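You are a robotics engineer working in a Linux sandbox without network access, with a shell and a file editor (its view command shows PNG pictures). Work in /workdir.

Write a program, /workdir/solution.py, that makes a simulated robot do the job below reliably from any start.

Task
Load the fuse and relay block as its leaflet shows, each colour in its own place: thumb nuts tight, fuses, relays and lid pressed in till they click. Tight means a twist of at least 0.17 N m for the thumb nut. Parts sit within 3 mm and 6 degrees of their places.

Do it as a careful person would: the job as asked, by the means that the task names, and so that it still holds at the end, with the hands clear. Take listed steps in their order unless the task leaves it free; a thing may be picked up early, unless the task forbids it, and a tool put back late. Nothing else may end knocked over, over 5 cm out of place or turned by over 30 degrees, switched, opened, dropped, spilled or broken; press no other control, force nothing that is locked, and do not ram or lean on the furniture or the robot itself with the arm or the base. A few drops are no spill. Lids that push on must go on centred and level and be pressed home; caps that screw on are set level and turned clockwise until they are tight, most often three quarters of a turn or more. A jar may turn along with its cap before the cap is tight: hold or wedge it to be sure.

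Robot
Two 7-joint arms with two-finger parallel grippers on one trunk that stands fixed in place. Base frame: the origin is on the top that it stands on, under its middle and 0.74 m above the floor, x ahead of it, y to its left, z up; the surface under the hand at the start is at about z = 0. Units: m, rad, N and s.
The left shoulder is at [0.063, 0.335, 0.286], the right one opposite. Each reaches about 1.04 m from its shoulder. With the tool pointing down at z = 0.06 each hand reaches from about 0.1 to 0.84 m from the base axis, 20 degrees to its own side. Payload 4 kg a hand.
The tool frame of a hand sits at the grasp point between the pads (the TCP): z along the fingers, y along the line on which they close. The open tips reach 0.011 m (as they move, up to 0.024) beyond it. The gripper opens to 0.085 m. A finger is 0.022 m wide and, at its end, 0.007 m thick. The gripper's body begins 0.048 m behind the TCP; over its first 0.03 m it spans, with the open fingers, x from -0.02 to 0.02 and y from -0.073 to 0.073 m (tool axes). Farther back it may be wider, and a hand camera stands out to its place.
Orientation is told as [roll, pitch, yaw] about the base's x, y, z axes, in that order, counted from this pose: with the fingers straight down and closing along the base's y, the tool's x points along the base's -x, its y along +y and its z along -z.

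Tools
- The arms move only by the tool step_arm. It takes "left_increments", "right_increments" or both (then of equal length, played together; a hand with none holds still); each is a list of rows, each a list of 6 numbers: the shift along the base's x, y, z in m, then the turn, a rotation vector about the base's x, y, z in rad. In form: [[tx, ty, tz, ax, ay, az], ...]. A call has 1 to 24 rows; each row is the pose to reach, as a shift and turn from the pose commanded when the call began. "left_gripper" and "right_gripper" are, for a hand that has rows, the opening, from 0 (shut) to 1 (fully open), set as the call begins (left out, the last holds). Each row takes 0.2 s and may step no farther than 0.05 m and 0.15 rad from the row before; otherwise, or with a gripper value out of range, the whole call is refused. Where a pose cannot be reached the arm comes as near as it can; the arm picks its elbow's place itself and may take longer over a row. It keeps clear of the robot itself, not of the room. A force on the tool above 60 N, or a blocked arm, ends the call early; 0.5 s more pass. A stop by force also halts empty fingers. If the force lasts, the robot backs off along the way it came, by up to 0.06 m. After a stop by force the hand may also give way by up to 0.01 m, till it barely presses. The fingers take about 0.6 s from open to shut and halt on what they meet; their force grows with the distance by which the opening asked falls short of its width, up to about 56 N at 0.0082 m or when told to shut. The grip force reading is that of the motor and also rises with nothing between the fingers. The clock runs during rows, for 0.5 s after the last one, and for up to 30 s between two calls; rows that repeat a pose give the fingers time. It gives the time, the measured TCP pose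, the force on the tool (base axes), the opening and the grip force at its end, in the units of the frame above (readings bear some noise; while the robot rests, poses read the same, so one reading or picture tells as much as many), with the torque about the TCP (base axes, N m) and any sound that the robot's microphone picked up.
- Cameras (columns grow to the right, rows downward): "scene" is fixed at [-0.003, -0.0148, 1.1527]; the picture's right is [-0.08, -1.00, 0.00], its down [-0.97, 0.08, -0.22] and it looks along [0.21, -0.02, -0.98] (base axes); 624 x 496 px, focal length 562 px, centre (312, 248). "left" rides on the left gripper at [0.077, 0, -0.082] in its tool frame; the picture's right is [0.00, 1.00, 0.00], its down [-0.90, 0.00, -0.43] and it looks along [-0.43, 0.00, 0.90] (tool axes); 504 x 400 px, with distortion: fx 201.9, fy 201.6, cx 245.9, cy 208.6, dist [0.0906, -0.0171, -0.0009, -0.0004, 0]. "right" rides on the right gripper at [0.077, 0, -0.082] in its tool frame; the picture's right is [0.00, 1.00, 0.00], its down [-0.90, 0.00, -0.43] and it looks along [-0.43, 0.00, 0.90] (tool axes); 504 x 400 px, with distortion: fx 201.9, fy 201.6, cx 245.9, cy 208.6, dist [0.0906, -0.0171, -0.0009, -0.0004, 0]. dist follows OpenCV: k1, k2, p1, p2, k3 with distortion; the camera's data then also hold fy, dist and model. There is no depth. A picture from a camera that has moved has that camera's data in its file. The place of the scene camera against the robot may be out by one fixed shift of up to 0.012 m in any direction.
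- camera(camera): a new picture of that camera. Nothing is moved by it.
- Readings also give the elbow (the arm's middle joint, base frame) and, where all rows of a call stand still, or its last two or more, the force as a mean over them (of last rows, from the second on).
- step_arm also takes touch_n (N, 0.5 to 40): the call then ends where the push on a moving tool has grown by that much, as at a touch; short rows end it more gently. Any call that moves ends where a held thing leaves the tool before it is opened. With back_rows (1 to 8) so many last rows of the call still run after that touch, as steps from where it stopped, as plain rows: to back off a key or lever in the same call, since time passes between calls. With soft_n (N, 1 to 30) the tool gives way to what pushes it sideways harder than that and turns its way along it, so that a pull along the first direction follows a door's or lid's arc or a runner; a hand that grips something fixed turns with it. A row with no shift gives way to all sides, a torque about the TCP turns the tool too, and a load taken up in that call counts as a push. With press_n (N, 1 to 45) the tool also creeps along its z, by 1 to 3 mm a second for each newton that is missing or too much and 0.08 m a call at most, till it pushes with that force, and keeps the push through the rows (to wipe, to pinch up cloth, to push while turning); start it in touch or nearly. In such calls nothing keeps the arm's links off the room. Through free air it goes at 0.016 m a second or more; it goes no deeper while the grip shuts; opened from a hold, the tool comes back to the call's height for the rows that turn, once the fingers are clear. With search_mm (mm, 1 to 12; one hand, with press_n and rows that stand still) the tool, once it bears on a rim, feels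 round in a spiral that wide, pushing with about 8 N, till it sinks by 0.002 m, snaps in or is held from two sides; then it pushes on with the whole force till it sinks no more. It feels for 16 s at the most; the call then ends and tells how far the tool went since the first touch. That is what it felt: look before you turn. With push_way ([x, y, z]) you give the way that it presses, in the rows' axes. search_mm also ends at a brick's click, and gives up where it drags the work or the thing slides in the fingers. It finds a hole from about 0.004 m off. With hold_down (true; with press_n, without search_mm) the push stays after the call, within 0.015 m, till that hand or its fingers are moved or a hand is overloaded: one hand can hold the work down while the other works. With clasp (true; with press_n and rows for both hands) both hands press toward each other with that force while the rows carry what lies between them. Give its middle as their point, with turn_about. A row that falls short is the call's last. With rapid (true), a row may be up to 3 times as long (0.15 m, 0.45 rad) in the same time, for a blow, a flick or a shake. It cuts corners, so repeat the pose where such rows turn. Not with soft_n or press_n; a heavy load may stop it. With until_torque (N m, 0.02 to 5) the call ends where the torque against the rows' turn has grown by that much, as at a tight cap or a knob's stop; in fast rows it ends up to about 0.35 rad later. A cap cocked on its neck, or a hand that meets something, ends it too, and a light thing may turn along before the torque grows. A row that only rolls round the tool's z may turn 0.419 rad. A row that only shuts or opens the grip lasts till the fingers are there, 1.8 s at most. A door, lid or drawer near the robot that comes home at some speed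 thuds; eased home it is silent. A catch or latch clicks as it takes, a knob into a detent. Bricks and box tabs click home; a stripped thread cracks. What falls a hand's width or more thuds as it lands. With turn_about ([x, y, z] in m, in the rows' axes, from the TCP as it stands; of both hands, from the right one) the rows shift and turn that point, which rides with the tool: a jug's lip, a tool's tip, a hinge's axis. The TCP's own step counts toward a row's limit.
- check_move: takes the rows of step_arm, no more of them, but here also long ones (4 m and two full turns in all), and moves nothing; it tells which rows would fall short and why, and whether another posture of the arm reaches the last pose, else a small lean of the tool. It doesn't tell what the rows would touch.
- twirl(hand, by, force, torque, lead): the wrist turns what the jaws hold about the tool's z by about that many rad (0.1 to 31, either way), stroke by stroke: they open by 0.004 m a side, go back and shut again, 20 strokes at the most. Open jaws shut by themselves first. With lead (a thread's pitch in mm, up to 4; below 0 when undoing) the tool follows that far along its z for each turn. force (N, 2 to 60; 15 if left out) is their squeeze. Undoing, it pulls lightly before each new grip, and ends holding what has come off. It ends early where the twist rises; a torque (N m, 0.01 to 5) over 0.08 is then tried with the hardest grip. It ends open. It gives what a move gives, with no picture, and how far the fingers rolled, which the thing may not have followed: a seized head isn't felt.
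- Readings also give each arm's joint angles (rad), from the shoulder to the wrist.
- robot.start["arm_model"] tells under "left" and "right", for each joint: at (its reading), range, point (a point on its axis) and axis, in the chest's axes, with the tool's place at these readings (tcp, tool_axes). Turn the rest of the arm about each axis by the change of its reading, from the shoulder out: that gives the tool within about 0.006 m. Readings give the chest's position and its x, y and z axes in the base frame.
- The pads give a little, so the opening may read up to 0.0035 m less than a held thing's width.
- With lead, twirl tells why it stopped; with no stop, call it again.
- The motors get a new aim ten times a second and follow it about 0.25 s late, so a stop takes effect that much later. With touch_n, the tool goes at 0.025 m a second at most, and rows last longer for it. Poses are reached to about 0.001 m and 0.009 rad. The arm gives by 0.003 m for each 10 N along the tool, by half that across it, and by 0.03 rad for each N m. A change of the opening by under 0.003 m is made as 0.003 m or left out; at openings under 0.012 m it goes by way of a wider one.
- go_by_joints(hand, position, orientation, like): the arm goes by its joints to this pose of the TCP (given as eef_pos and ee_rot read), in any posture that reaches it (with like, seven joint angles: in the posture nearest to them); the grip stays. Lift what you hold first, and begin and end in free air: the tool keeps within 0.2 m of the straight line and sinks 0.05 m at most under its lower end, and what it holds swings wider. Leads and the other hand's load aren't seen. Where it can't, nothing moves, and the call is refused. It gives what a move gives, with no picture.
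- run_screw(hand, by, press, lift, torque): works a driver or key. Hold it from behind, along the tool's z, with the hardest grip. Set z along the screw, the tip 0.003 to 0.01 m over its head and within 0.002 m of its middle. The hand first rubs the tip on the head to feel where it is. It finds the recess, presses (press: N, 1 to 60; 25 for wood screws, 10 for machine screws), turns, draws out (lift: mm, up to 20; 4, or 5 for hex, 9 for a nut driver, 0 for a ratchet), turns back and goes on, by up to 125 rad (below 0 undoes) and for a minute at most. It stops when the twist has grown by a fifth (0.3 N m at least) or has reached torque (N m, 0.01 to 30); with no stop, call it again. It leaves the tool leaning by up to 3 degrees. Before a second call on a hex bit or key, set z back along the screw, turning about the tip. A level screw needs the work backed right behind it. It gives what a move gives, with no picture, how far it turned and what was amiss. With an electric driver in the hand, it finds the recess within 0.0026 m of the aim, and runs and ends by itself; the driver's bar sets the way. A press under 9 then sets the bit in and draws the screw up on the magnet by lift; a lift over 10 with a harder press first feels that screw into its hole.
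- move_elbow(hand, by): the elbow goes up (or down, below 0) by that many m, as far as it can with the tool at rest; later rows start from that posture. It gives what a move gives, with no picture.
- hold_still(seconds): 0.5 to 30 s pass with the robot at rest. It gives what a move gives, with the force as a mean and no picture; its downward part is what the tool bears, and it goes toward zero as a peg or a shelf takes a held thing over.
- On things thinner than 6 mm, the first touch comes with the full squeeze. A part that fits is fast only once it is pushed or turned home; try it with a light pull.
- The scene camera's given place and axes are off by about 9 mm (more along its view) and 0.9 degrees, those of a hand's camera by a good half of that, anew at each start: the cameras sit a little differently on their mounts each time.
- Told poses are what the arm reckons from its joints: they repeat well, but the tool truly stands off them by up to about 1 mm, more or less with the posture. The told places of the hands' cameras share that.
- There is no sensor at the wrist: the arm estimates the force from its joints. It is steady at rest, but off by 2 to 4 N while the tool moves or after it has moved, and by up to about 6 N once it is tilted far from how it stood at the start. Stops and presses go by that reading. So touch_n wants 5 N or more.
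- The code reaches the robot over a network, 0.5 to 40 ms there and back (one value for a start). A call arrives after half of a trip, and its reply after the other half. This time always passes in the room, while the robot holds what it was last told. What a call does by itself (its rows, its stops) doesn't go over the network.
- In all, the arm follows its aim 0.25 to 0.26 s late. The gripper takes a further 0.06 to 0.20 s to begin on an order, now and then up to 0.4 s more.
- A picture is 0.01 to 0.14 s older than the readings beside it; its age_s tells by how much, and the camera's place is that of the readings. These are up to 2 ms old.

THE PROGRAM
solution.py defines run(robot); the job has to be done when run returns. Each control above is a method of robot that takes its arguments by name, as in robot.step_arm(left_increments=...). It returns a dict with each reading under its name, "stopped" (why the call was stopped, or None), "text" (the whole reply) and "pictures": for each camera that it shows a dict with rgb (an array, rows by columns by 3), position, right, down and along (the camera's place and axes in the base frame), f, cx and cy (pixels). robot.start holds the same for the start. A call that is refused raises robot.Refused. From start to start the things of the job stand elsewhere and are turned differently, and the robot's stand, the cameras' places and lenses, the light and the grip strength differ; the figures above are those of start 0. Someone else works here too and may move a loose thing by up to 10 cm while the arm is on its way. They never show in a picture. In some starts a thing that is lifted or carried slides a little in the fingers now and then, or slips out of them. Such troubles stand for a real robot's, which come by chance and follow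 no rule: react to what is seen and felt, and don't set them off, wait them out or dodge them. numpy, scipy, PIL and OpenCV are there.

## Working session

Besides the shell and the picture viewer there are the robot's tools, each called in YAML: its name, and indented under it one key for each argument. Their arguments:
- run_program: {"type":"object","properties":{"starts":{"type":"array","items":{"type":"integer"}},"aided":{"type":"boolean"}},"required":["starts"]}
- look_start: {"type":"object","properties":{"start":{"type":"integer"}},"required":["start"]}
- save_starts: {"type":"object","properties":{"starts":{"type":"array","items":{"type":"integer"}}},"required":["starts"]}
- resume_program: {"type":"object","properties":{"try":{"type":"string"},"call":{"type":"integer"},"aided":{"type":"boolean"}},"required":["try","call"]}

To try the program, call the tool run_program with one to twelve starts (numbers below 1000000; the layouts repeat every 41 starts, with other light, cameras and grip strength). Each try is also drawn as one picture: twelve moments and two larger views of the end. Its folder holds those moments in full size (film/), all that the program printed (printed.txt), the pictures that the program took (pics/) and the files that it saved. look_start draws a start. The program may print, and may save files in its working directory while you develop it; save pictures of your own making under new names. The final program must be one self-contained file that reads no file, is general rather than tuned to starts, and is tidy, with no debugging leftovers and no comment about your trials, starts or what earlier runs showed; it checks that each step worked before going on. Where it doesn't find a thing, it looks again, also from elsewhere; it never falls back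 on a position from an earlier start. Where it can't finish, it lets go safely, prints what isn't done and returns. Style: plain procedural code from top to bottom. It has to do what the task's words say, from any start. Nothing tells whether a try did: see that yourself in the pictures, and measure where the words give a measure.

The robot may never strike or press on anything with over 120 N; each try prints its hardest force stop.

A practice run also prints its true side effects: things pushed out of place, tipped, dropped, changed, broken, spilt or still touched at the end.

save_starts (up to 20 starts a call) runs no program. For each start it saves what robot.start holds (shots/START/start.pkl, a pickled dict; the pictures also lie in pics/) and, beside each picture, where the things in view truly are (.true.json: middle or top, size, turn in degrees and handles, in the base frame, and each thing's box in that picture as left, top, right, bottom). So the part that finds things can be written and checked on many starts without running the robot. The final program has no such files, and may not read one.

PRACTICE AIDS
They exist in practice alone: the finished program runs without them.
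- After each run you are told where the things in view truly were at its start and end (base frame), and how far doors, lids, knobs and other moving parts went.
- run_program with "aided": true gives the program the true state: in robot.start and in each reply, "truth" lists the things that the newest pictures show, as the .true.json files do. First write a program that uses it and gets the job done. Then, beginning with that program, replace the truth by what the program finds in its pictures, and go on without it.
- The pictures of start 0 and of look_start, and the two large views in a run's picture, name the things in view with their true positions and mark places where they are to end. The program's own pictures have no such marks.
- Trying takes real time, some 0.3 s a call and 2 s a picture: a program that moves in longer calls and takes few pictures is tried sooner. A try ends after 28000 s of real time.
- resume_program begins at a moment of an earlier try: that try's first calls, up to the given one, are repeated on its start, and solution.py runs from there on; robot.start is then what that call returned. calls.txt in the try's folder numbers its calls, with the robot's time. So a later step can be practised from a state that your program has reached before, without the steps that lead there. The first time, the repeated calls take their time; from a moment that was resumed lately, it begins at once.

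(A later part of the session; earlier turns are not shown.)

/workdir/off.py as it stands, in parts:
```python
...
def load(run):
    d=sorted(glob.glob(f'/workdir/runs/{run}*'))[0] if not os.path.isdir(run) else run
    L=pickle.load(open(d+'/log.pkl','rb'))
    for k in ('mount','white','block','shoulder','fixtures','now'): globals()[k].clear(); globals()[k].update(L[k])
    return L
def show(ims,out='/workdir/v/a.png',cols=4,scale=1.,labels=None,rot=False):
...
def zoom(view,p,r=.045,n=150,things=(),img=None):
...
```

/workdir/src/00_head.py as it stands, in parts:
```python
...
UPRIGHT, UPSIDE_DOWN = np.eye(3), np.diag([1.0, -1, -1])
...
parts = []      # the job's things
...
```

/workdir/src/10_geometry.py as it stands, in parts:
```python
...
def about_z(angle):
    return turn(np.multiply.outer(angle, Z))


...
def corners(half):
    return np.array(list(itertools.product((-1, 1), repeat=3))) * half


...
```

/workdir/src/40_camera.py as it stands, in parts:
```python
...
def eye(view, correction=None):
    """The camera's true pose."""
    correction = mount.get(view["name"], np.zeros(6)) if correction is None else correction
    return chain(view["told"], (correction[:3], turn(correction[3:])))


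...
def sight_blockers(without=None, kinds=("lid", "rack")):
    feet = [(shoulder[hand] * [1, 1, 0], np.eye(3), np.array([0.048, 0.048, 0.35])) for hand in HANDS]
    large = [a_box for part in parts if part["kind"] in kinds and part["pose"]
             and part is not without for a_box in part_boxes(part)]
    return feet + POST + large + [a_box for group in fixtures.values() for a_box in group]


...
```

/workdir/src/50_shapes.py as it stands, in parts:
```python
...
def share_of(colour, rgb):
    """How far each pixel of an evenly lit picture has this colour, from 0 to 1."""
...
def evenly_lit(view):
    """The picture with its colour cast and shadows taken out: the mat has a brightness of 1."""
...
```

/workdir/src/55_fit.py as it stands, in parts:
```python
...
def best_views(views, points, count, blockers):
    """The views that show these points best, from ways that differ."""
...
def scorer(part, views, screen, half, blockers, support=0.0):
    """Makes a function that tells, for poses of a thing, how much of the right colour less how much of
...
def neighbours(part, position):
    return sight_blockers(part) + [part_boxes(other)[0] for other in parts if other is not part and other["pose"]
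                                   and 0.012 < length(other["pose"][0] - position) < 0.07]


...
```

```bash
cd /workdir && cat src/80_fitting.py src/90_run.py src/x_log.py src/x_run.py src/x_e10.py src/x_e11.py; cat t29.py; cat an.sh; cat off.py; cat ed.py
```

```text
# ---------------------------------------------------------------- fitting things into the block

def seat_pose(frame, place_in_block, height, flip=0.0):
    x, y, yaw = place_in_block
    return chain(frame, (np.array([x, y, height]), about_z(yaw + flip)))


def push(robot, hand, home):
    """Presses down ever harder, giving way sideways so that nothing jams, till something has
    snapped in with the tool at the height given. Tells whether it has."""
    for force in (15, 24, 32, 39, 45, None):
        if force:
            step(robot, hand, np.zeros((10, 6)), press_n=force, soft_n=2)
        else:
            step(robot, hand, np.outer(np.arange(1, 4) * -0.001, [0, 0, 1, 0, 0, 0]))
        proud = tool_pose(hand)[0][2] - home
        if now["snapped"] and abs(proud) < 0.003:
            return True
        if now["stopped"] or proud < -0.003:
            break
    return False


def ease_off(robot, hand):
    """Takes the push off the tool."""
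    for _ in range(4):
        force = now[hand + "_contact_force"][2]
        if force > 5:
            step(robot, hand, [[0, 0, force / 3200, 0, 0, 0]])


def press_in(robot, hand, part, home):
    """Presses a fuse or relay that stands in its pocket home with the shut fingertips, if need be
    with the other hand too. Tells whether it has snapped in."""
    top = home[0] + (part_outline(part["kind"])[:, 2].max() + tip_reach(0) - 0.001) * Z
    for hand in (hand, OTHER[hand], hand):
        tools = np.array([top] * 2), home[1] @ about_z(np.array([0, np.pi])) @ TOOL_DOWN
        cost = strain(hand, tools) + 0.2 * length(turn_of(tools[1] @ tool_pose(hand)[1].T))
        goal = pick_out(tools, cost.argmin())
        if np.isfinite(cost.min()) and reach_out(robot, hand, shifted(goal, 0.03 * Z), 0.0, goal):
            proud = lower(robot, hand, shifted(goal, -0.004 * Z)) - 0.004
            stands = now["stopped"] and (-0.002 if now["snapped"] else 0.002) < proud < 0.011
            done = stands and push(robot, hand, top[2])
            ease_off(robot, hand)
            rise(robot, hand, 0.03)
            if done or not stands:
                return bool(done)
    return False


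def tighten(robot, hand, height):
    """Runs the held thumb nut down its stud till the twist has twice risen to the torque asked. Each
    round begins at this height, which keeps the fingertips off the main fuse. Tells whether it is tight."""
    start, wide = tool_pose(hand)[0] * [1, 1, 0] + height * Z, held[hand]["width"] + 0.012
    stops = misses = 0
    for _ in range(12):
        note(robot.twirl(hand=hand, by=12, force=15, torque=NUT_TORQUE, lead=NUT_PITCH_MM))
        stops = stops + 1 if "rose to the torque" in (now["stopped"] or "") else 0
        misses = misses + 1 if opening(hand) < 0.012 else 0
        if stops == 2 or misses == 2:
            break
        if misses:
            set_fingers(robot, hand, wide)
        lower(robot, hand, (start, tool_pose(hand)[1]))
    return stops == 2


def feel_way_in(robot, hand, goal):
    """Lowers the held thing into its place, feeling round where it bears on a rim. Pins are pushed on
    into their contacts, and a nut is let centre itself on its stud. Tells whether the thing is in."""
    kind = held[hand]["part"]["kind"]

    def short():
        return tool_pose(hand)[0][2] - goal[0][2]

    def settle():
        if kind == "thumb nut":
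            step(robot, hand, np.zeros((6, 6)), press_n=7, soft_n=2)
        elif kind in PLUGS and 0.0015 < short() < 0.008:
            go_straight(robot, hand, shifted(tool_pose(hand), -(short() + 0.004) * Z), pace=0.0015, touch_n=13)

    if lower(robot, hand, shifted(goal, (ENTRY[kind] + 0.006) * Z)) > 0.002:
        return False
    lower(robot, hand, goal, 0.0015)
    settle()
    if short() > (0.0022 if kind == "thumb nut" else 0.003):
        step(robot, hand, np.zeros((2, 6)), press_n=9, search_mm=4, push_way=[0, 0, -1])
        settle()
    return short() < 0.0035


def set_in(robot, hand, place_in_block, flip):
    """Takes the held thing to its place in the block and makes it fast there. Tells whether it is."""
    part = held[hand]["part"]
    kind = part["kind"]
    home = seat_pose(block[hand], place_in_block, HOME_Z[kind], flip)
    pressed = chain(home, invert(held[hand]["pose"]))
    goal, height = shifted(pressed, (LET_GO_Z[kind] - HOME_Z[kind]) * Z), HOVER + (0.02 if kind == "lid" else 0)
    if not carry(robot, hand, goal, height):
        return False
    now["snapped"] = False
    if not feel_way_in(robot, hand, goal):
        setbacks.append((hand, goal))
        ease_off(robot, hand)
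        rise(robot, hand, height)
        still_held(robot, hand)
        return False
    if not still_held(robot, hand):
        return False
    done = kind != "lid" or push(robot, hand, pressed[0][2])
    ease_off(robot, hand)
    if kind == "thumb nut":
        done = tighten(robot, hand, goal[0][2])
    let_go(robot, hand, 0.0035)
    if kind in PLUGS:
        done = press_in(robot, hand, part, home)
    if done:
        part.update(pose=home, done=True)
    else:
        lose(part, home[0], dropped=True)
    return done


def fit_one(robot, kind, colour, place_in_block):
    """Fits a thing of this kind and colour at this place. Tells whether it is fast there."""
    seat = seat_pose(block["left"], place_in_block, LET_GO_Z[kind])
    good = grips(kind)["value"].max() - (4.2 if kind == "fuse" else 2.2)
    setbacks.clear()
    for _ in range(20):
        loose = [part for part in parts if (part["kind"], part["colour"]) == (kind, colour) and not part["done"]]
        for part in loose:
            if not part["pose"] and ("near" in part or not any(other["pose"] for other in loose)):
                look_for(robot, part)
        options = [(part, direct_plans(part, seat)) for part in loose if part["pose"]]
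        if not options:
            continue
        part, plans = max(options, key=lambda option: (option[1][0]["value"] if option[1] else -9) - option[0]["tries"]
                          + 20 * (option[0]["laid_out"] or option[0]["dropped"]))
        part["tries"] += 1
        if part["tries"] == 1 and kind != "lid" and may_lean(part, part["pose"]):
            look_closer(robot, part)
            plans = direct_plans(part, seat)
        if on_grey(part):
            plans = []
        if (not plans or plans[0]["value"] < good - 1.5 * part["laid_out"]) and lay_out(robot, part, seat):
            continue
        if not plans:
            if not nudge(robot, part):
                make_room(robot, part)
        elif take(robot, part, plans[0]):
            if set_in(robot, plans[0]["hand"], place_in_block, plans[0]["turn"]):
                return True
            if plans[0]["hand"] in held:
                put_aside(robot, plans[0]["hand"])
    return False


def make_room(robot, part):
    """Moves the nearest loose neighbour of a thing that can't be got at; without one, the thing is seen afresh."""
    others = [other for other in parts if other is not part and other["pose"] and not other["done"]
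              and other["kind"] != "rack" and length(other["pose"][0] - part["pose"][0]) < 0.06 + spread_for(other["kind"])[0]]
    for other in sorted(others, key=lambda other: length(other["pose"][0] - part["pose"][0])):
        if lay_out(robot, other, seat_pose(block["left"], (0, 0, 0), LET_GO_Z[other["kind"]] + 0.06)):
            return
    lose(part, part["pose"][0])
# ---------------------------------------------------------------- the job

def add_parts(sorts):
    added = [{"kind": kind, "colour": colour, "pose": None, "tries": 0, "dropped": False, "laid_out": False, "done": False}
             for kind, colour in sorts]
    parts.extend(added)
    return added


def find_and_calibrate(robot):
    """Finds the block and calibrates both hands' cameras on it. Gives the pictures taken, or None."""
    views = [view_of(name, picture) for name, picture in robot.start["pictures"].items()]
    fixtures["unseen"] = [box(flat_pose(0.75, 0, 0), (0, 0, 0), (0.25, 0.8, 0.15))]
    for hand in HANDS:
        park(robot, hand)
    guess = find_block(views + [snap(robot, "scene")])
    if guess is None:
        guess = find_block(survey(robot, 0.3 * X, (0.15, 0.4), 0.02))
    if guess is None:
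        return None
    del fixtures["unseen"]
    set_block_boxes(guess)
    set_leaflet_boxes(usual_board(guess))
    fixtures["wall"] = [box(guess, (0.57, 0, 0), (0.1, 1, 1))]
    views = []
    for hand in HANDS:
        taken = calibrate(robot, hand, guess) or calibrate(robot, hand, guess)
        park(robot, hand)
        if not taken:
            return None
        views += taken
    rotation = Rotation.from_matrix([block[hand][1] for hand in HANDS]).mean().as_matrix()
    block.update({hand: (block[hand][0], rotation) for hand in HANDS})
    set_block_boxes(block["left"])
    return views


def take_stock(robot, views):
    """Finds racks, lid, leaflet and parts. Gives the leaflet's colours, or None."""
    middle = block["left"][0] + 0.025 * X
    views = views + survey(robot, middle, (0.36, 0.66), 0.006)
    board = find_leaflet(views)
    for kind, colour, count in (("rack", "wood", 2), ("lid", "grey", 1)):
        search(add_parts([(kind, colour)] * count), views, middle, (0.39, 0.59), SEARCH_HEIGHTS[kind])
    small = ([("main fuse", "orange")] + [("thumb nut", "red")] * 2 + [("fuse", colour) for colour in FUSE_COLOURS * 2]
             + [("relay", colour) for colour in RELAY_COLOURS * 2])
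    search(add_parts(small), views, middle, (0.39, 0.59))
    return read_leaflet(robot, board)


def load_block(robot):
    """Goes through the leaflet's steps, striking each off the list of what is undone."""
    views = find_and_calibrate(robot)
    colours = views and take_stock(robot, views)
    if not colours:
        print("The leaflet could not be read." if views else "The block was not found.")
        return
    steps = ([("main fuse", "orange", (*np.mean(STUDS, 0), np.pi / 2))] + [("thumb nut", "red", (*stud, 0)) for stud in STUDS]
             + [("fuse", colour, (*pocket, np.pi / 2)) for colour, pocket in zip(colours, FUSE_POCKETS)]
             + [("relay", colour, (*pocket, 0)) for colour, pocket in zip(colours[len(FUSE_POCKETS):], RELAY_POCKETS)]
             + [("lid", "grey", (0, 0, np.pi / 2))])
    undone[:] = [f"{colour} {kind}" for kind, colour, _ in steps]
    for kind, colour, place_in_block in steps:
        if not fit_one(robot, kind, colour, place_in_block):
            return
        undone.pop(0)


def withdraw(robot):
    """Lays down whatever the hands still hold, and takes them away."""
    for hand in list(held):
        put_aside(robot, hand)
    for hand in HANDS:
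        park(robot, hand)


def run(robot):
    for state in (now, shoulder, mount, white, block, fixtures, parts, setbacks, held):
        state.clear()
    undone[:] = ["the whole job"]
    note(robot.start)
    for hand in HANDS:
        points = robot.start["arm_model"][hand]["point"]
        shoulder[hand] = np.array([*points[0][:2], points[1][2]]) + robot.start["chest position"]
    for stage in (load_block, withdraw):
        try:
            stage(robot)
        except robot.Refused as refusal:
            print("The robot refused a move:", refusal)
    print("Not done: " + ", ".join(undone) if undone else "The block is loaded and its lid is on.")
import pickle, time, traceback
LOG=[]; _out=open('trace.txt','w'); TAG=['']; SNAPS=[]; FAILS=[]
def _f(x):
    if isinstance(x,np.ndarray): return np.round(x,3).tolist()
    if isinstance(x,(float,np.floating)): return round(float(x),4)
    return x
def T(*a): print('[%.0f c%d]'%(now.get('time',0),CALLS[0]),*[_f(x) for x in a],file=_out,flush=True)
def mm(x): return (np.asarray(x)*1e3).round(1).tolist()
CALLS=[0]
import copy
def state(): return copy.deepcopy(dict(mount=mount,white=white,block=block,shoulder=shoulder,fixtures=fixtures,parts=parts,held=held,now={k:v for k,v in now.items() if k not in('pictures',)}))
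_snap=snap
def snap(robot,name):
    r=robot.camera(camera=name); v=view_of(name,r['pictures'][name]); v['truth']=r.get('truth'); v['tag']=TAG[0]; v['time']=now['time']; v['q']=now.get(name+'_joint angles')
    v['state']=copy.deepcopy(dict(parts=parts,held=held)); LOG.append({k:x for k,x in v.items()}); return v
def dump(**extra):
    pickle.dump(dict(views=LOG,snaps=SNAPS,fails=FAILS,**state(),**extra),open('log.pkl','wb'))
def restore(path,call=None):
    L=pickle.load(open(path,'rb'))
    S=L if call is None else [s for c,s in L['snaps'] if c==call][-1]
    for k in ('mount','white','block','shoulder','fixtures','held'): globals()[k].clear(); globals()[k].update(S.get(k,{}))
    parts[:]=[dict(dict(done=False,laid_out=False),**p) for p in S.get('parts',[])]; CALLS[0]=call or 0
    return L
def R(h,label=''):
    t=now['text'].replace('the force on the tool changed by as much as was asked','TOUCH').split('; the commanded pose')[0]; i=[l for l in t.split('\n') if not any(l.startswith(p) for p in ('left_','right_','time','chest','left joints','right joints','stops so'))]
    T(label,'p',mm(now[h+'_eef_pos']),'F',now[h+'_contact_force'],'w',mm(now[h+'_gripper_width']),'|',' '.join(i)[:300])
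def wrapfn(name,after=None,before=None):
    f=globals()[name]
    def g(*a,**k):
        b=before(*a,**k) if before else None
        r=f(*a,**k)
        if after: after(r,b,*a,**k)
        return r
    globals()[name]=g
def true_near(view,kind,p):
    c=[t for t in view.get('truth') or [] if t['name']=={'fuse':'maxi fuse','relay':'plug-in relay','lid':'fuse block lid'}.get(kind,kind)]
    if not c: return ''
    t=min(c,key=lambda t:length(p-t['centre']))
    return 'true-bel %s tilt %s yaw %s'%(mm(t['centre']-p),t['tilt'],t['yaw'])
def pname(p): return p['colour']+' '+p['kind']
def pdesc(pose): return '%s up%s'%(mm(pose[0]),pose[1][2].round(2).tolist()) if pose else None
def arm_can_follow(robot,hand,path):
    rows = rows_for(tool_pose(hand), path)
    keep = np.unique(np.linspace(len(rows) - 1, 0, 24, endpoint=False).round().astype(int))
    try: reply = robot.check_move(**{hand + "_increments": rows[keep].tolist()})
    except robot.Refused as e: T('    refused',e); return False
    bad=any("fall short" in name for name in reply)
    if bad: T('    short',hand,path[0][-1],arm_terms(hand,pick_out(path,-1)).round(2),reply['text'][:200].replace('\n',' '))
    return not bad
wrapfn('travel',lambda r,b,robot,hand,goal,*a,**k: r or FAILS.append((state(),hand,goal,a)) or T('   !travel failed',hand,goal[0],now['stopped'],np.round(now[hand+'_joint angles'],2)))
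wrapfn('unwind',lambda r,b,robot,hand: T('    unwind',hand,b,np.round(now[hand+'_joint angles'],2)),lambda robot,hand: np.round(now[hand+'_joint angles'],2))
wrapfn('step',lambda r,b,robot,hand,rows,*a,**k: (r['stopped'] or ('heard' in r['text'] and 'heard: snap' not in r['text']) or 'search_mm' in k) and R(hand,'      step'))
def _tag(name):
    def b(*a,**k): TAG[0]=name
    return b
for _n in ('calibrate','survey','read_leaflet','close_ups','take','set_down','set_in'): wrapfn(_n,None,_tag({'calibrate':'cal','read_leaflet':'leaflet'}.get(_n,_n)))
def _fo(robot,kind,colour,pl): SNAPS.append((CALLS[0],state())); T('==',colour,kind,mm(pl[:2]))
wrapfn('fit_one',lambda r,b,*a: r or T('!! FAILED'),_fo)
wrapfn('take_stock',lambda r,b,*a: (T(r),[T('  ',pname(p),pdesc(p['pose']),p.get('fill')) for p in parts]))
wrapfn('take',lambda r,b,robot,part,plan: r or T('  !take failed'),lambda robot,part,plan: T('  take',plan['hand'],'stage' if 'spot' in plan else 'direct',pdesc(part['pose']),'v%.1f w%.0f gap%.0f tilt%.0f'%(plan['value'],plan['width']*1e3,plan['gap']*1e3,np.degrees(np.arccos(np.clip(-tools_for(part['pose'],plan)[1][2,2],-1,1))))))
wrapfn('refit',lambda r,b,part,view: T('    refit',mm(r[0][0]-part['pose'][0]),'%.1fdeg fill %.2f'%(np.degrees(gap_between(r[0],part['pose'])[1]),r[1]),true_near(view,part['kind'],r[0][0])))
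wrapfn('lose',lambda r,b,part,near,dropped=False: T('  !lost',pname(part),mm(near),dropped))
wrapfn('look_for',lambda r,b,robot,part: T('  looked for',pname(part),pdesc(part['pose']),part.get('fill'),part['pose'] and true_near(LOG[-1],part['kind'],part['pose'][0])))
wrapfn('set_down',lambda r,b,robot,hand,spot: T('    set down',r,mm(spot[0]),b['pose'] and mm(b['pose'][0]-spot[0])),lambda robot,hand,spot: held[hand]['part'])
wrapfn('look_closer',lambda r,b,robot,part: T('  closer',pdesc(part['pose']),true_near(LOG[-1],part['kind'],part['pose'][0])))
wrapfn('put_aside',None,lambda *a: T('  !put aside'))
wrapfn('make_room',None,lambda *a: T('  !make room'))
def _bs(robot,hand,goal):
    w=chain(tool_pose(hand),held[hand]['pose'])
    T('    held: seen',[0,0,0],'0mrad',true_near(dict(truth=now.get('truth')),held[hand]['part']['kind'],w[0]))
wrapfn('feel_way_in',None,_bs)
wrapfn('feel_way_in',lambda r,b,robot,hand,goal: T('    in' if r else '  !not in',mm(tool_pose(hand)[0]-goal[0])))
wrapfn('tighten',lambda r,b,robot,hand,*a: (R(hand,'    tight True' if r else '  !not tight')))
wrapfn('push',lambda r,b,robot,hand,home: T('    push' if r else '  !push failed','from',mm(b[0][2]-home),'to',mm(tool_pose(hand)[0][2]-home),'F',now[hand+'_contact_force'],'drift',mm(tool_pose(hand)[0]-b[0])[:2],round(float(gap_between(b,tool_pose(hand))[1]),3)),lambda robot,hand,home: tool_pose(hand))
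wrapfn('nudge_plan',lambda r,b,part: T('  !nudge',pname(part),pdesc(part['pose']),r and (r[0],mm(r[1][0]),r[1][1][:,2].round(2).tolist(),mm(r[2]))))
class Counted:
    def __init__(s,r): s.r=r; s.start=r.start; s.Refused=r.Refused
    def __getattr__(s,n):
        f=getattr(s.r,n)
        def g(**k):
            CALLS[0]+=1; r=f(**k)
            if n=='twirl': T('      twirl',r.get('fingers rolled'),mm(r[k['hand']+'_eef_pos']),r['stopped'],r[k['hand']+'_wrist_torque'])
            return r
        return g
_run=run
def run(robot):
    t=time.process_time()
    try: _run(Counted(robot))
    except Exception: T(traceback.format_exc()); print('CRASH')
    T('cpu',time.process_time()-t); dump()
def run(robot):
    L=restore('/workdir/runs/021_start4/log.pkl',176); note(robot.start); robot=Counted(robot)
    v=[v for v in L['views'] if v['tag']=='set_in' and 520<v['time']<526][0]
    held.update(v['state']['held']); hand='left'
    goal=chain((np.array([.3774,.186,.0735]),tool_pose(hand)[1]@held[hand]['pose'][1]),invert(held[hand]['pose']))
    goal=(goal[0]-np.array([.0003,0,0]),goal[1])
    for dx,dy,srch in [(0,0,0),(1,0,0),(1.5,0,0),(2,0,0),(2.5,0,0),(3,0,0),(4,0,0),(0,2,0),(0,-2,0),(0,0,1),(2.5,0,1),(0,-2.5,1),(-2,2,1)]:
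        g=shifted(goal,np.array([dx,dy,0])/1e3)
        go_straight(robot,hand,shifted(g,.008*Z)); go_straight(robot,hand,shifted(g,.008*Z)); a=mm(tool_pose(hand)[0]-goal[0])
        lower(robot,hand,shifted(g,-.003*Z),.0015); b=mm(tool_pose(hand)[0]-goal[0]); F=now[hand+'_contact_force']
        if srch:
            step(robot,hand,np.zeros((2,6)),press_n=9,search_mm=4,push_way=[0,0,-1])
        else: step(robot,hand,np.zeros((6,6)),press_n=7,soft_n=2)
        T(dx,dy,srch,'above',a,'touch',b,F,'then',mm(tool_pose(hand)[0]-goal[0]),now[hand+'_contact_force'],[(t['centre'],t['tilt']) for t in robot.camera(camera=hand)['truth'] if t['name']=='thumb nut'])
        rise(robot,hand,.008)
    dump()
def run(robot):
    L=restore('/workdir/runs/023_start15/log.pkl',160); note(robot.start); robot=Counted(robot); hand='left'
    def nut(): return [(t['centre'],t['tilt'],t['yaw']) for t in now['truth'] if t['name']=='thumb nut']
    R(hand,'start'); T(nut(),now['text'][-900:])
    ease_off(robot,hand); R(hand,'eased'); T(nut())
    note(robot.twirl(hand=hand, by=12, force=15, torque=NUT_TORQUE, lead=1.25)); R(hand,'tw'); T(nut(),now['text'])
exec(open('off.py').read())
def look(run,t0,t1,kind='thumb nut',near=None):
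    L=load(run); V=[v for v in L['views'] if t0<v['time']<=t1]; parts[:]=V[0]['state']['parts']
    part=[p for p in parts if p['kind']==kind and not p['pose']][0]; t=time.time()
    global fit_thing; f=fit_thing
    def g(p,views,pos,*a):
        r=f(p,views,pos,*a); print('    spot',(pos*1e3).round(),r[0] and ((r[0][0]*1e3).round(1),r[0][1][2]),'%.0f %.2f'%(r[1]*1e6,r[2])); return r
    fit_thing=g
    search([part],V,block['left'][0]+.025*X,(.39,.59),(0.009, 0.02, 0.03, 0.054)); fit_thing=f
    print(run,len(V),part['pose'] and ((part['pose'][0]*1e3).round(1),part['pose'][1][2]),round(time.time()-t))
look('runs/023_start9',596,684); look('runs/023_start9',684,762)
look('runs/023_start6',552,629); look('runs/023_start6',1011,1100)
L=load('runs/023_start18')
for v in [v for v in L['views'] if 1340<v['time']<1400 and v['tag']=='take']:
    parts[:]=v['state']['parts']; p=[p for p in parts if p['pose'] and length(p['pose'][0]-[.217,.171,.005])<.005][0]; r=refit(p,v); print((r[0][0]*1e3).round(1),np.degrees(gap_between(r[0],p['pose'])[1]).round(1),r[1])
#!/bin/bash
# anomalies with the step they belong to
for d in "$@"; do echo "#### $d"; awk '/==/{h=$0; next} /!|unwind|refused|Trace|Error|short|limit|left the tool|thud|crack|looked|closer/{ if(h!=""){print h; h=""}; print }' $d/trace.txt | cut -c1-${W:-190} | head -${N:-40}; done
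import glob,pickle,sys,os,time,numpy as np,cv2
np.set_printoptions(precision=2,suppress=True,linewidth=170)
for f in sorted(glob.glob('/workdir/src/[0-8]*.py')): exec(compile(open(f).read(),f,'exec'),globals())
def load(run):
    d=sorted(glob.glob(f'/workdir/runs/{run}*'))[0] if not os.path.isdir(run) else run
    L=pickle.load(open(d+'/log.pkl','rb'))
    for k in ('mount','white','block','shoulder','fixtures','now'): globals()[k].clear(); globals()[k].update(L[k])
    return L
def show(ims,out='/workdir/v/a.png',cols=4,scale=1.,labels=None,rot=False):
    o=[]
    for k,im in enumerate(ims):
        im=np.ascontiguousarray((im[::-1,::-1] if rot else im)[...,::-1]) if im.ndim==3 else cv2.cvtColor(np.clip(im,0,255).astype(np.uint8),cv2.COLOR_GRAY2BGR)
        if scale!=1: im=cv2.resize(im,None,fx=scale,fy=scale,interpolation=cv2.INTER_CUBIC if scale>1 else cv2.INTER_AREA)
        cv2.putText(im,str(labels[k] if labels else k),(3,12),0,0.42,(0,255,255),1); o.append(im)
    h=max(i.shape[0] for i in o);w=max(i.shape[1] for i in o); cols=min(cols,len(o))
    M=np.zeros(((len(o)+cols-1)//cols*h,cols*w,3),np.uint8)
    for k,i in enumerate(o): M[k//cols*h:k//cols*h+i.shape[0],k%cols*w:k%cols*w+i.shape[1]]=i
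    cv2.imwrite(out,M)
def truth_of(L):
    o={}
    for v in L['views']:
        for t in v.get('truth') or []: o[(t['name'],tuple(t['centre']))]=t
    return list(o.values())
NM={'fuse':'maxi fuse','relay':'plug-in relay','lid':'fuse block lid'}
def zoom(view,p,r=.045,n=150,things=(),img=None):
    px=project(view,np.array([p]))[0]; k=r/length(eye(view)[0]-p)*202*1.1; s=n/2/k
    M=np.array([[s,0,n/2-px[0]*s],[0,s,n/2-px[1]*s]])
    im=cv2.warpAffine(view['rgb'] if img is None else img,M,(n,n),flags=cv2.INTER_CUBIC); o=im.copy()
    for kind,pose in things:
        for pts,edges,_ in meshes(kind):
            q=np.clip((project(view,place(pose,pts))-px)*s+n/2,-1e4,1e4)
            for a,b in edges: cv2.line(o,tuple((q[a]*16).astype(int)),tuple((q[b]*16).astype(int)),(255,255,255),1,cv2.LINE_AA,4)
    return cv2.addWeighted(im,.55,o,.45,0)
def sub(f,a,b):
    f='/workdir/src/'+[n for n in __import__('os').listdir('/workdir/src') if n.startswith(f)][0]
    s=open(f).read(); assert s.count(a)==1,(f,s.count(a),a); open(f,'w').write(s.replace(a,b))
def fn(f,name,new):
    """replace a whole top-level function"""
    import re
    f='/workdir/src/'+[n for n in __import__('os').listdir('/workdir/src') if n.startswith(f)][0]
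    s=open(f).read(); m=re.search(r'^def '+name+r'\(.*?(?=^\n\n\S|\Z)',s,re.S|re.M); assert m,name
    open(f,'w').write(s[:m.start()]+new.strip('\n')+'\n'+s[m.end():])
```

```bash
cd /workdir && time python3 t29.py 2>&1 | tail -70
```

```text
    spot [172.  73.  30.] (array([167.2,  78.5,  12.5]), array([ 0.,  0., -1.])) 403 0.54
    spot [ 331. -287.   30.] (array([ 325.4, -286.6,   12.2]), array([0., 1., 0.])) 303 0.42
    spot [ 337. -278.   54.] (array([ 327.8, -287.9,   12.2]), array([0., 1., 0.])) 200 0.42
    spot [169. 274.   9.] (array([167.5, 276.6,  12.5]), array([0., 0., 1.])) -23 -0.02
    spot [187.  70.  54.] (array([168. ,  78.8,  12.8]), array([ 0.  , -0.02, -1.  ])) 328 0.56
    spot [352. 250.  54.] (array([339.1, 245.9,  57. ]), array([0., 0., 1.])) -249 -0.25
    spot [187. 271.  54.] (array([167.9, 276.1,  12.5]), array([0., 0., 1.])) -3 -0.00
    spot [178. 271.  30.] (array([167.4, 276.6,  12.5]), array([0., 0., 1.])) -18 -0.02
runs/023_start9 15 None 6
    spot [172.  76.  30.] (array([169. ,  78.5,  12.5]), array([ 0.,  0., -1.])) 412 0.58
    spot [ 307. -284.   54.] (array([ 318.8, -290.7,   13.2]), array([ 0.04,  0.04, -1.  ])) 216 0.44
    spot [ 313. -287.   30.] (array([ 318.5, -290.1,   12.5]), array([ 0.,  0., -1.])) 376 0.47
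    spot [169. 277.   9.] (array([161.9, 279.7,  12.5]), array([ 0.,  0., -1.])) 277 0.28
    spot [169.  70.  54.] (array([169.7,  79. ,  12.5]), array([ 0.,  0., -1.])) 325 0.61
    spot [178. 265.  30.] (array([166.5, 276.8,  12.5]), array([0., 0., 1.])) -1 -0.00
    spot [190.  88.  54.] (array([171.7,  78.4,  15.3]), array([ 0.18, -0.18, -0.97])) 356 0.66
    spot [ 364. -290.   54.] (array([ 342.5, -296. ,   12.5]), array([0., 0., 1.])) -416 -0.63
    spot [ 340. -290.   30.] (array([ 318.7, -290.5,   12.7]), array([-0.  ,  0.01, -1.  ])) 371 0.46
runs/023_start9 15 None 6
    spot [ 197. -206.   20.] (array([ 190.7, -209.3,   12.5]), array([ 0.,  0., -1.])) 451 0.49
    spot [470.  25.  54.] (array([446.3,  16.3,  13.1]), array([-0.03,  0.03, -1.  ])) 277 0.65
    spot [ 212. -191.   54.] (array([ 196.2, -206. ,   12.5]), array([0., 0., 1.])) 314 0.45
    spot [455.  22.  30.] (array([445.9,  16.9,  12.5]), array([ 0.,  0., -1.])) 444 0.58
    spot [335. 217.   9.] (array([336.7, 220.7,  12.5]), array([ 0.,  0., -1.])) 448 0.45
    spot [413.  13.  54.] (array([441.8,  16.7,  15.5]), array([ 0.15,  0.25, -0.96])) 222 0.51
    spot [326. 208.  30.] (array([333.6, 219.9,  12.2]), array([0., 1., 0.])) 163 0.23
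    spot [428.  13.  30.] (array([445.7,  16.7,  13.2]), array([ 0.05, -0.03, -1.  ])) 416 0.52
    spot [359.  88.  54.] (array([378. ,  82.1,  57. ]), array([0., 0., 1.])) -21 -0.02
runs/023_start6 16 (array([336.7, 220.7,  12.5]), array([ 0.,  0., -1.])) 7
    spot [ 197. -203.   20.] (array([ 192.1, -210.9,   12.5]), array([ 0.,  0., -1.])) 528 0.55
    spot [467.  25.  54.] (array([452.6,  18.7,  15.5]), array([ 0.  , -0.95, -0.31])) 274 0.57
    spot [ 206. -188.   54.] (array([ 197.5, -202.8,   15.5]), array([ 0.  , -0.95, -0.31])) 358 0.56
    spot [452.  22.  30.] (array([445.1,  17.6,  12.5]), array([ 0.,  0., -1.])) 404 0.55
    spot [335. 217.   9.] (array([336.9, 220.8,  12.5]), array([ 0.,  0., -1.])) 449 0.45
    spot [413.  22.  54.] (array([446.2,  18. ,  11.5]), array([-0.12,  0.93,  0.34])) 273 0.66
    spot [332. 208.  30.] (array([333.5, 219.6,  12.2]), array([0., 1., 0.])) 167 0.23
    spot [329. 196.  54.] (array([336.3, 217.6,  12.5]), array([0., 0., 1.])) 75 0.13
    spot [425.  19.  30.] (array([440.3,  18.6,  11.1]), array([0.  , 0.95, 0.32])) 293 0.45
runs/023_start6 15 (array([336.9, 220.8,  12.5]), array([ 0.,  0., -1.])) 7
[217.2 169.9   4.5] 2.3 0.5018879953334098
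[217.2 170.2   4.5] 0.1 0.48699208720915976
[217.3 170.1   4.5] 0.4 0.5049911824607496
[217.4 169.9   4.5] 1.0 0.498081103100428
[217.  170.    4.5] 0.5 0.5065257524287686
real	0m26.724s
user	0m26.140s
sys	0m1.155s
```

```bash
cd /workdir && cat > t30.py <<'E'
exec(open('off.py').read())
ims=[];lab=[]
for run,t0,t1,p in (('runs/023_start9',596,762,(.165,.280,.012)),('runs/023_start6',552,629,(.3368,.2208,.012))):
    L=load(run); V=[v for v in L['views'] if t0<v['time']<=t1]; parts[:]=V[0]['state']['parts']
    p=np.array(p)
    for v in best_views(V,p+corners(np.array([.01,.01,.002])),4,sight_blockers()):
        ims.append(zoom(v,p,.04,240)); lab.append('%s %.0f'%(run[-6:],v['time']))
    print([t for t in V[-1]['truth'] if t['name']=='thumb nut'])
show(ims,cols=4,labels=lab)
E
python3 t30.py
```

```text
[{'name': 'thumb nut', 'centre': [0.377, 0.237, 0.067], 'size': [0.025, 0.025, 0.025], 'yaw': -24.0, 'tilt': 0, 'foot_top_z': [0.054, 0.079]}]
[]
```

View /workdir/v/a.png

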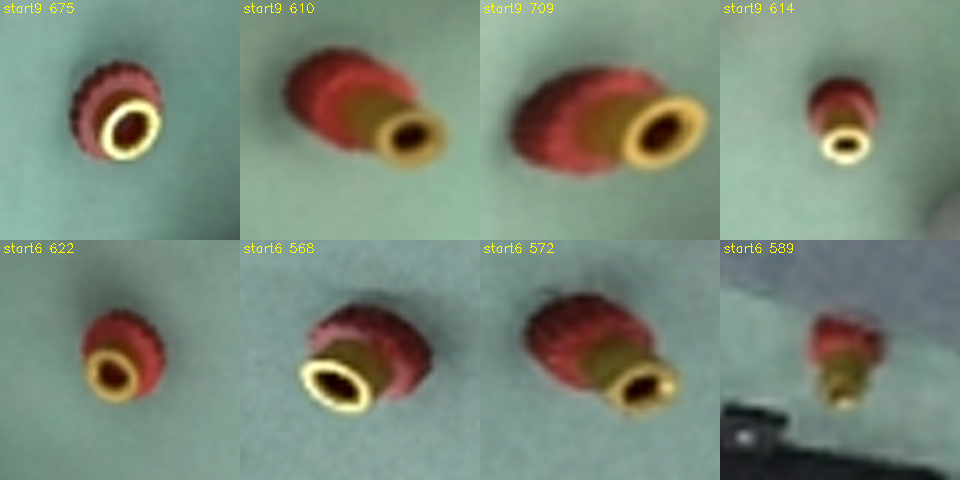

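```bash
cd /workdir && cat > t30.py <<'E'
exec(open('off.py').read())
ims=[];lab=[]
for run,t0,t1,p in (('runs/023_start9',596,762,(.162,.280,.0125)),('runs/023_start6',552,629,(.3368,.2208,.0125))):
    L=load(run); V=[v for v in L['views'] if t0<v['time']<=t1]; parts[:]=V[0]['state']['parts']
    p=np.array(p)
    vs=best_views(V,p+corners(np.array([.01,.01,.002])),4,sight_blockers())
    for v in vs:
        ims.append(zoom(v,p,.04,240,things=[('thumb nut',(p,UPSIDE_DOWN))])); lab.append('%s %.0f'%(run[-6:],v['time']))
    for v in vs:
        e=evenly_lit(v); img=(np.stack([share_of('red',e),share_of('brass',e),share_of('mat',e)*.5],-1)*255).astype(np.uint8)
        ims.append(zoom(v,p,.04,240,img=img)); lab.append('')
show(ims,cols=4,labels=lab)
E
python3 t30.py
```

```text
(no output)
```

View /workdir/v/a.png

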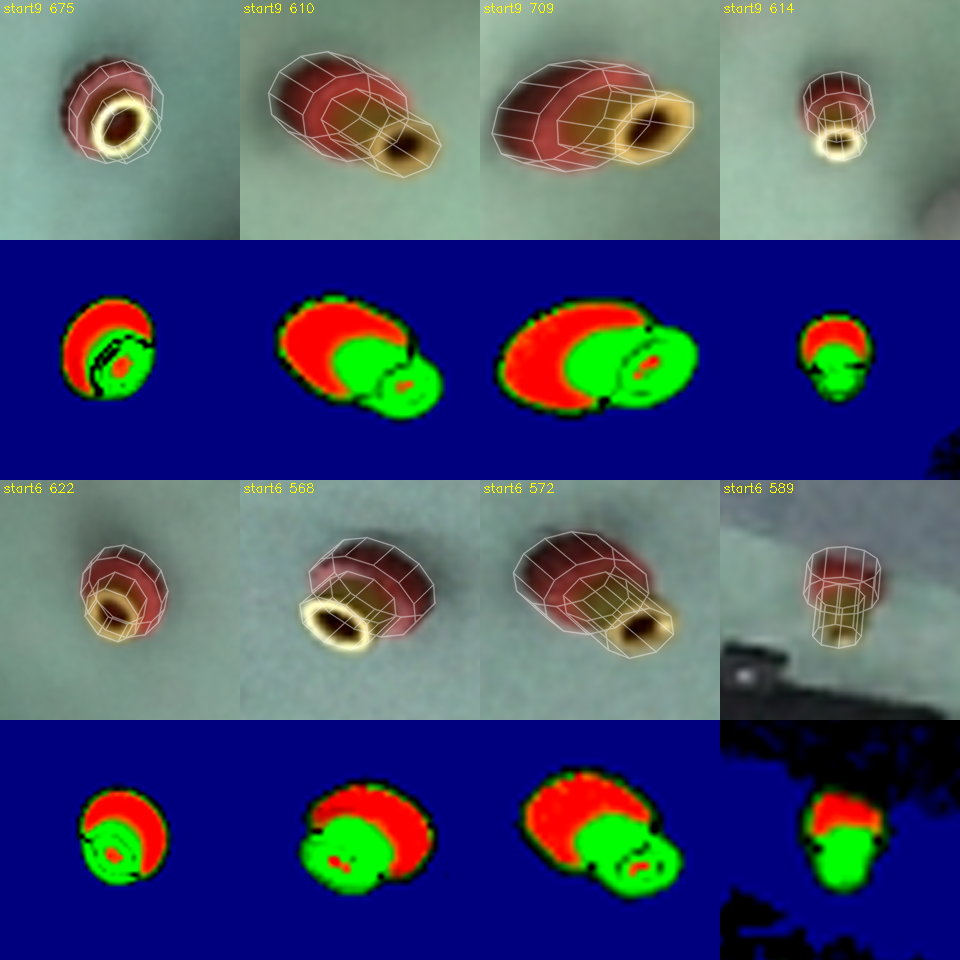

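```bash
cd /workdir && cat > t30.py <<'E'
exec(open('off.py').read())
for run,t0,t1,p in (('runs/023_start9',596,762,(.162,.280,.0125)),('runs/023_start6',552,629,(.3368,.2208,.0125))):
    L=load(run); V=[v for v in L['views'] if t0<v['time']<=t1]; parts[:]=V[0]['state']['parts']
    p=np.array(p); part={'kind':'thumb nut','colour':'red'}
    bl=neighbours(part,p)
    vs=best_views(V,p+corners(np.array([.01,.01,.002])),4,bl)
    for v in vs:
        s=scorer(part,[v],(p*[1,1,.72],np.eye(3)),.052,bl)
        r,a=s((np.array([p]*2),np.array([UPSIDE_DOWN,UPRIGHT])))
        print(v['time'],r*1e6,a*1e6,r/a)
    s=scorer(part,vs,(p*[1,1,.72],np.eye(3)),.052,bl)
    r,a=s((p+about_z(np.arange(8) * np.pi / 4) @ X * 0.026,np.array([UPSIDE_DOWN]*8))); print(r/a)
E
python3 t30.py
```

```text
674.9 [ 102.37 -184.92] [800.94 847.48] [ 0.13 -0.22]
609.8 [492.14  12.73] [1065.41 1123.22] [0.46 0.01]
709.0 [511.9   31.31] [1028.08 1083.96] [0.5  0.03]
613.9 [ 257.06 -145.57] [1025.26 1085.94] [ 0.25 -0.13]
[-0.89 -0.92 -0.88 -0.93 -0.93 -0.93 -0.91 -0.89]
622.5 [379.8  117.11] [816.11 865.6 ] [0.47 0.14]
568.1 [481.6    8.87] [1033.42 1093.43] [0.47 0.01]
571.6 [543.9  -40.79] [1145.67 1205.06] [ 0.47 -0.03]
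589.1 [ 465.31 -202.63] [1432.61 1514.1 ] [ 0.32 -0.13]
[-0.86 -0.8  -0.79 -0.79 -0.86 -0.87 -0.87 -0.85]
```

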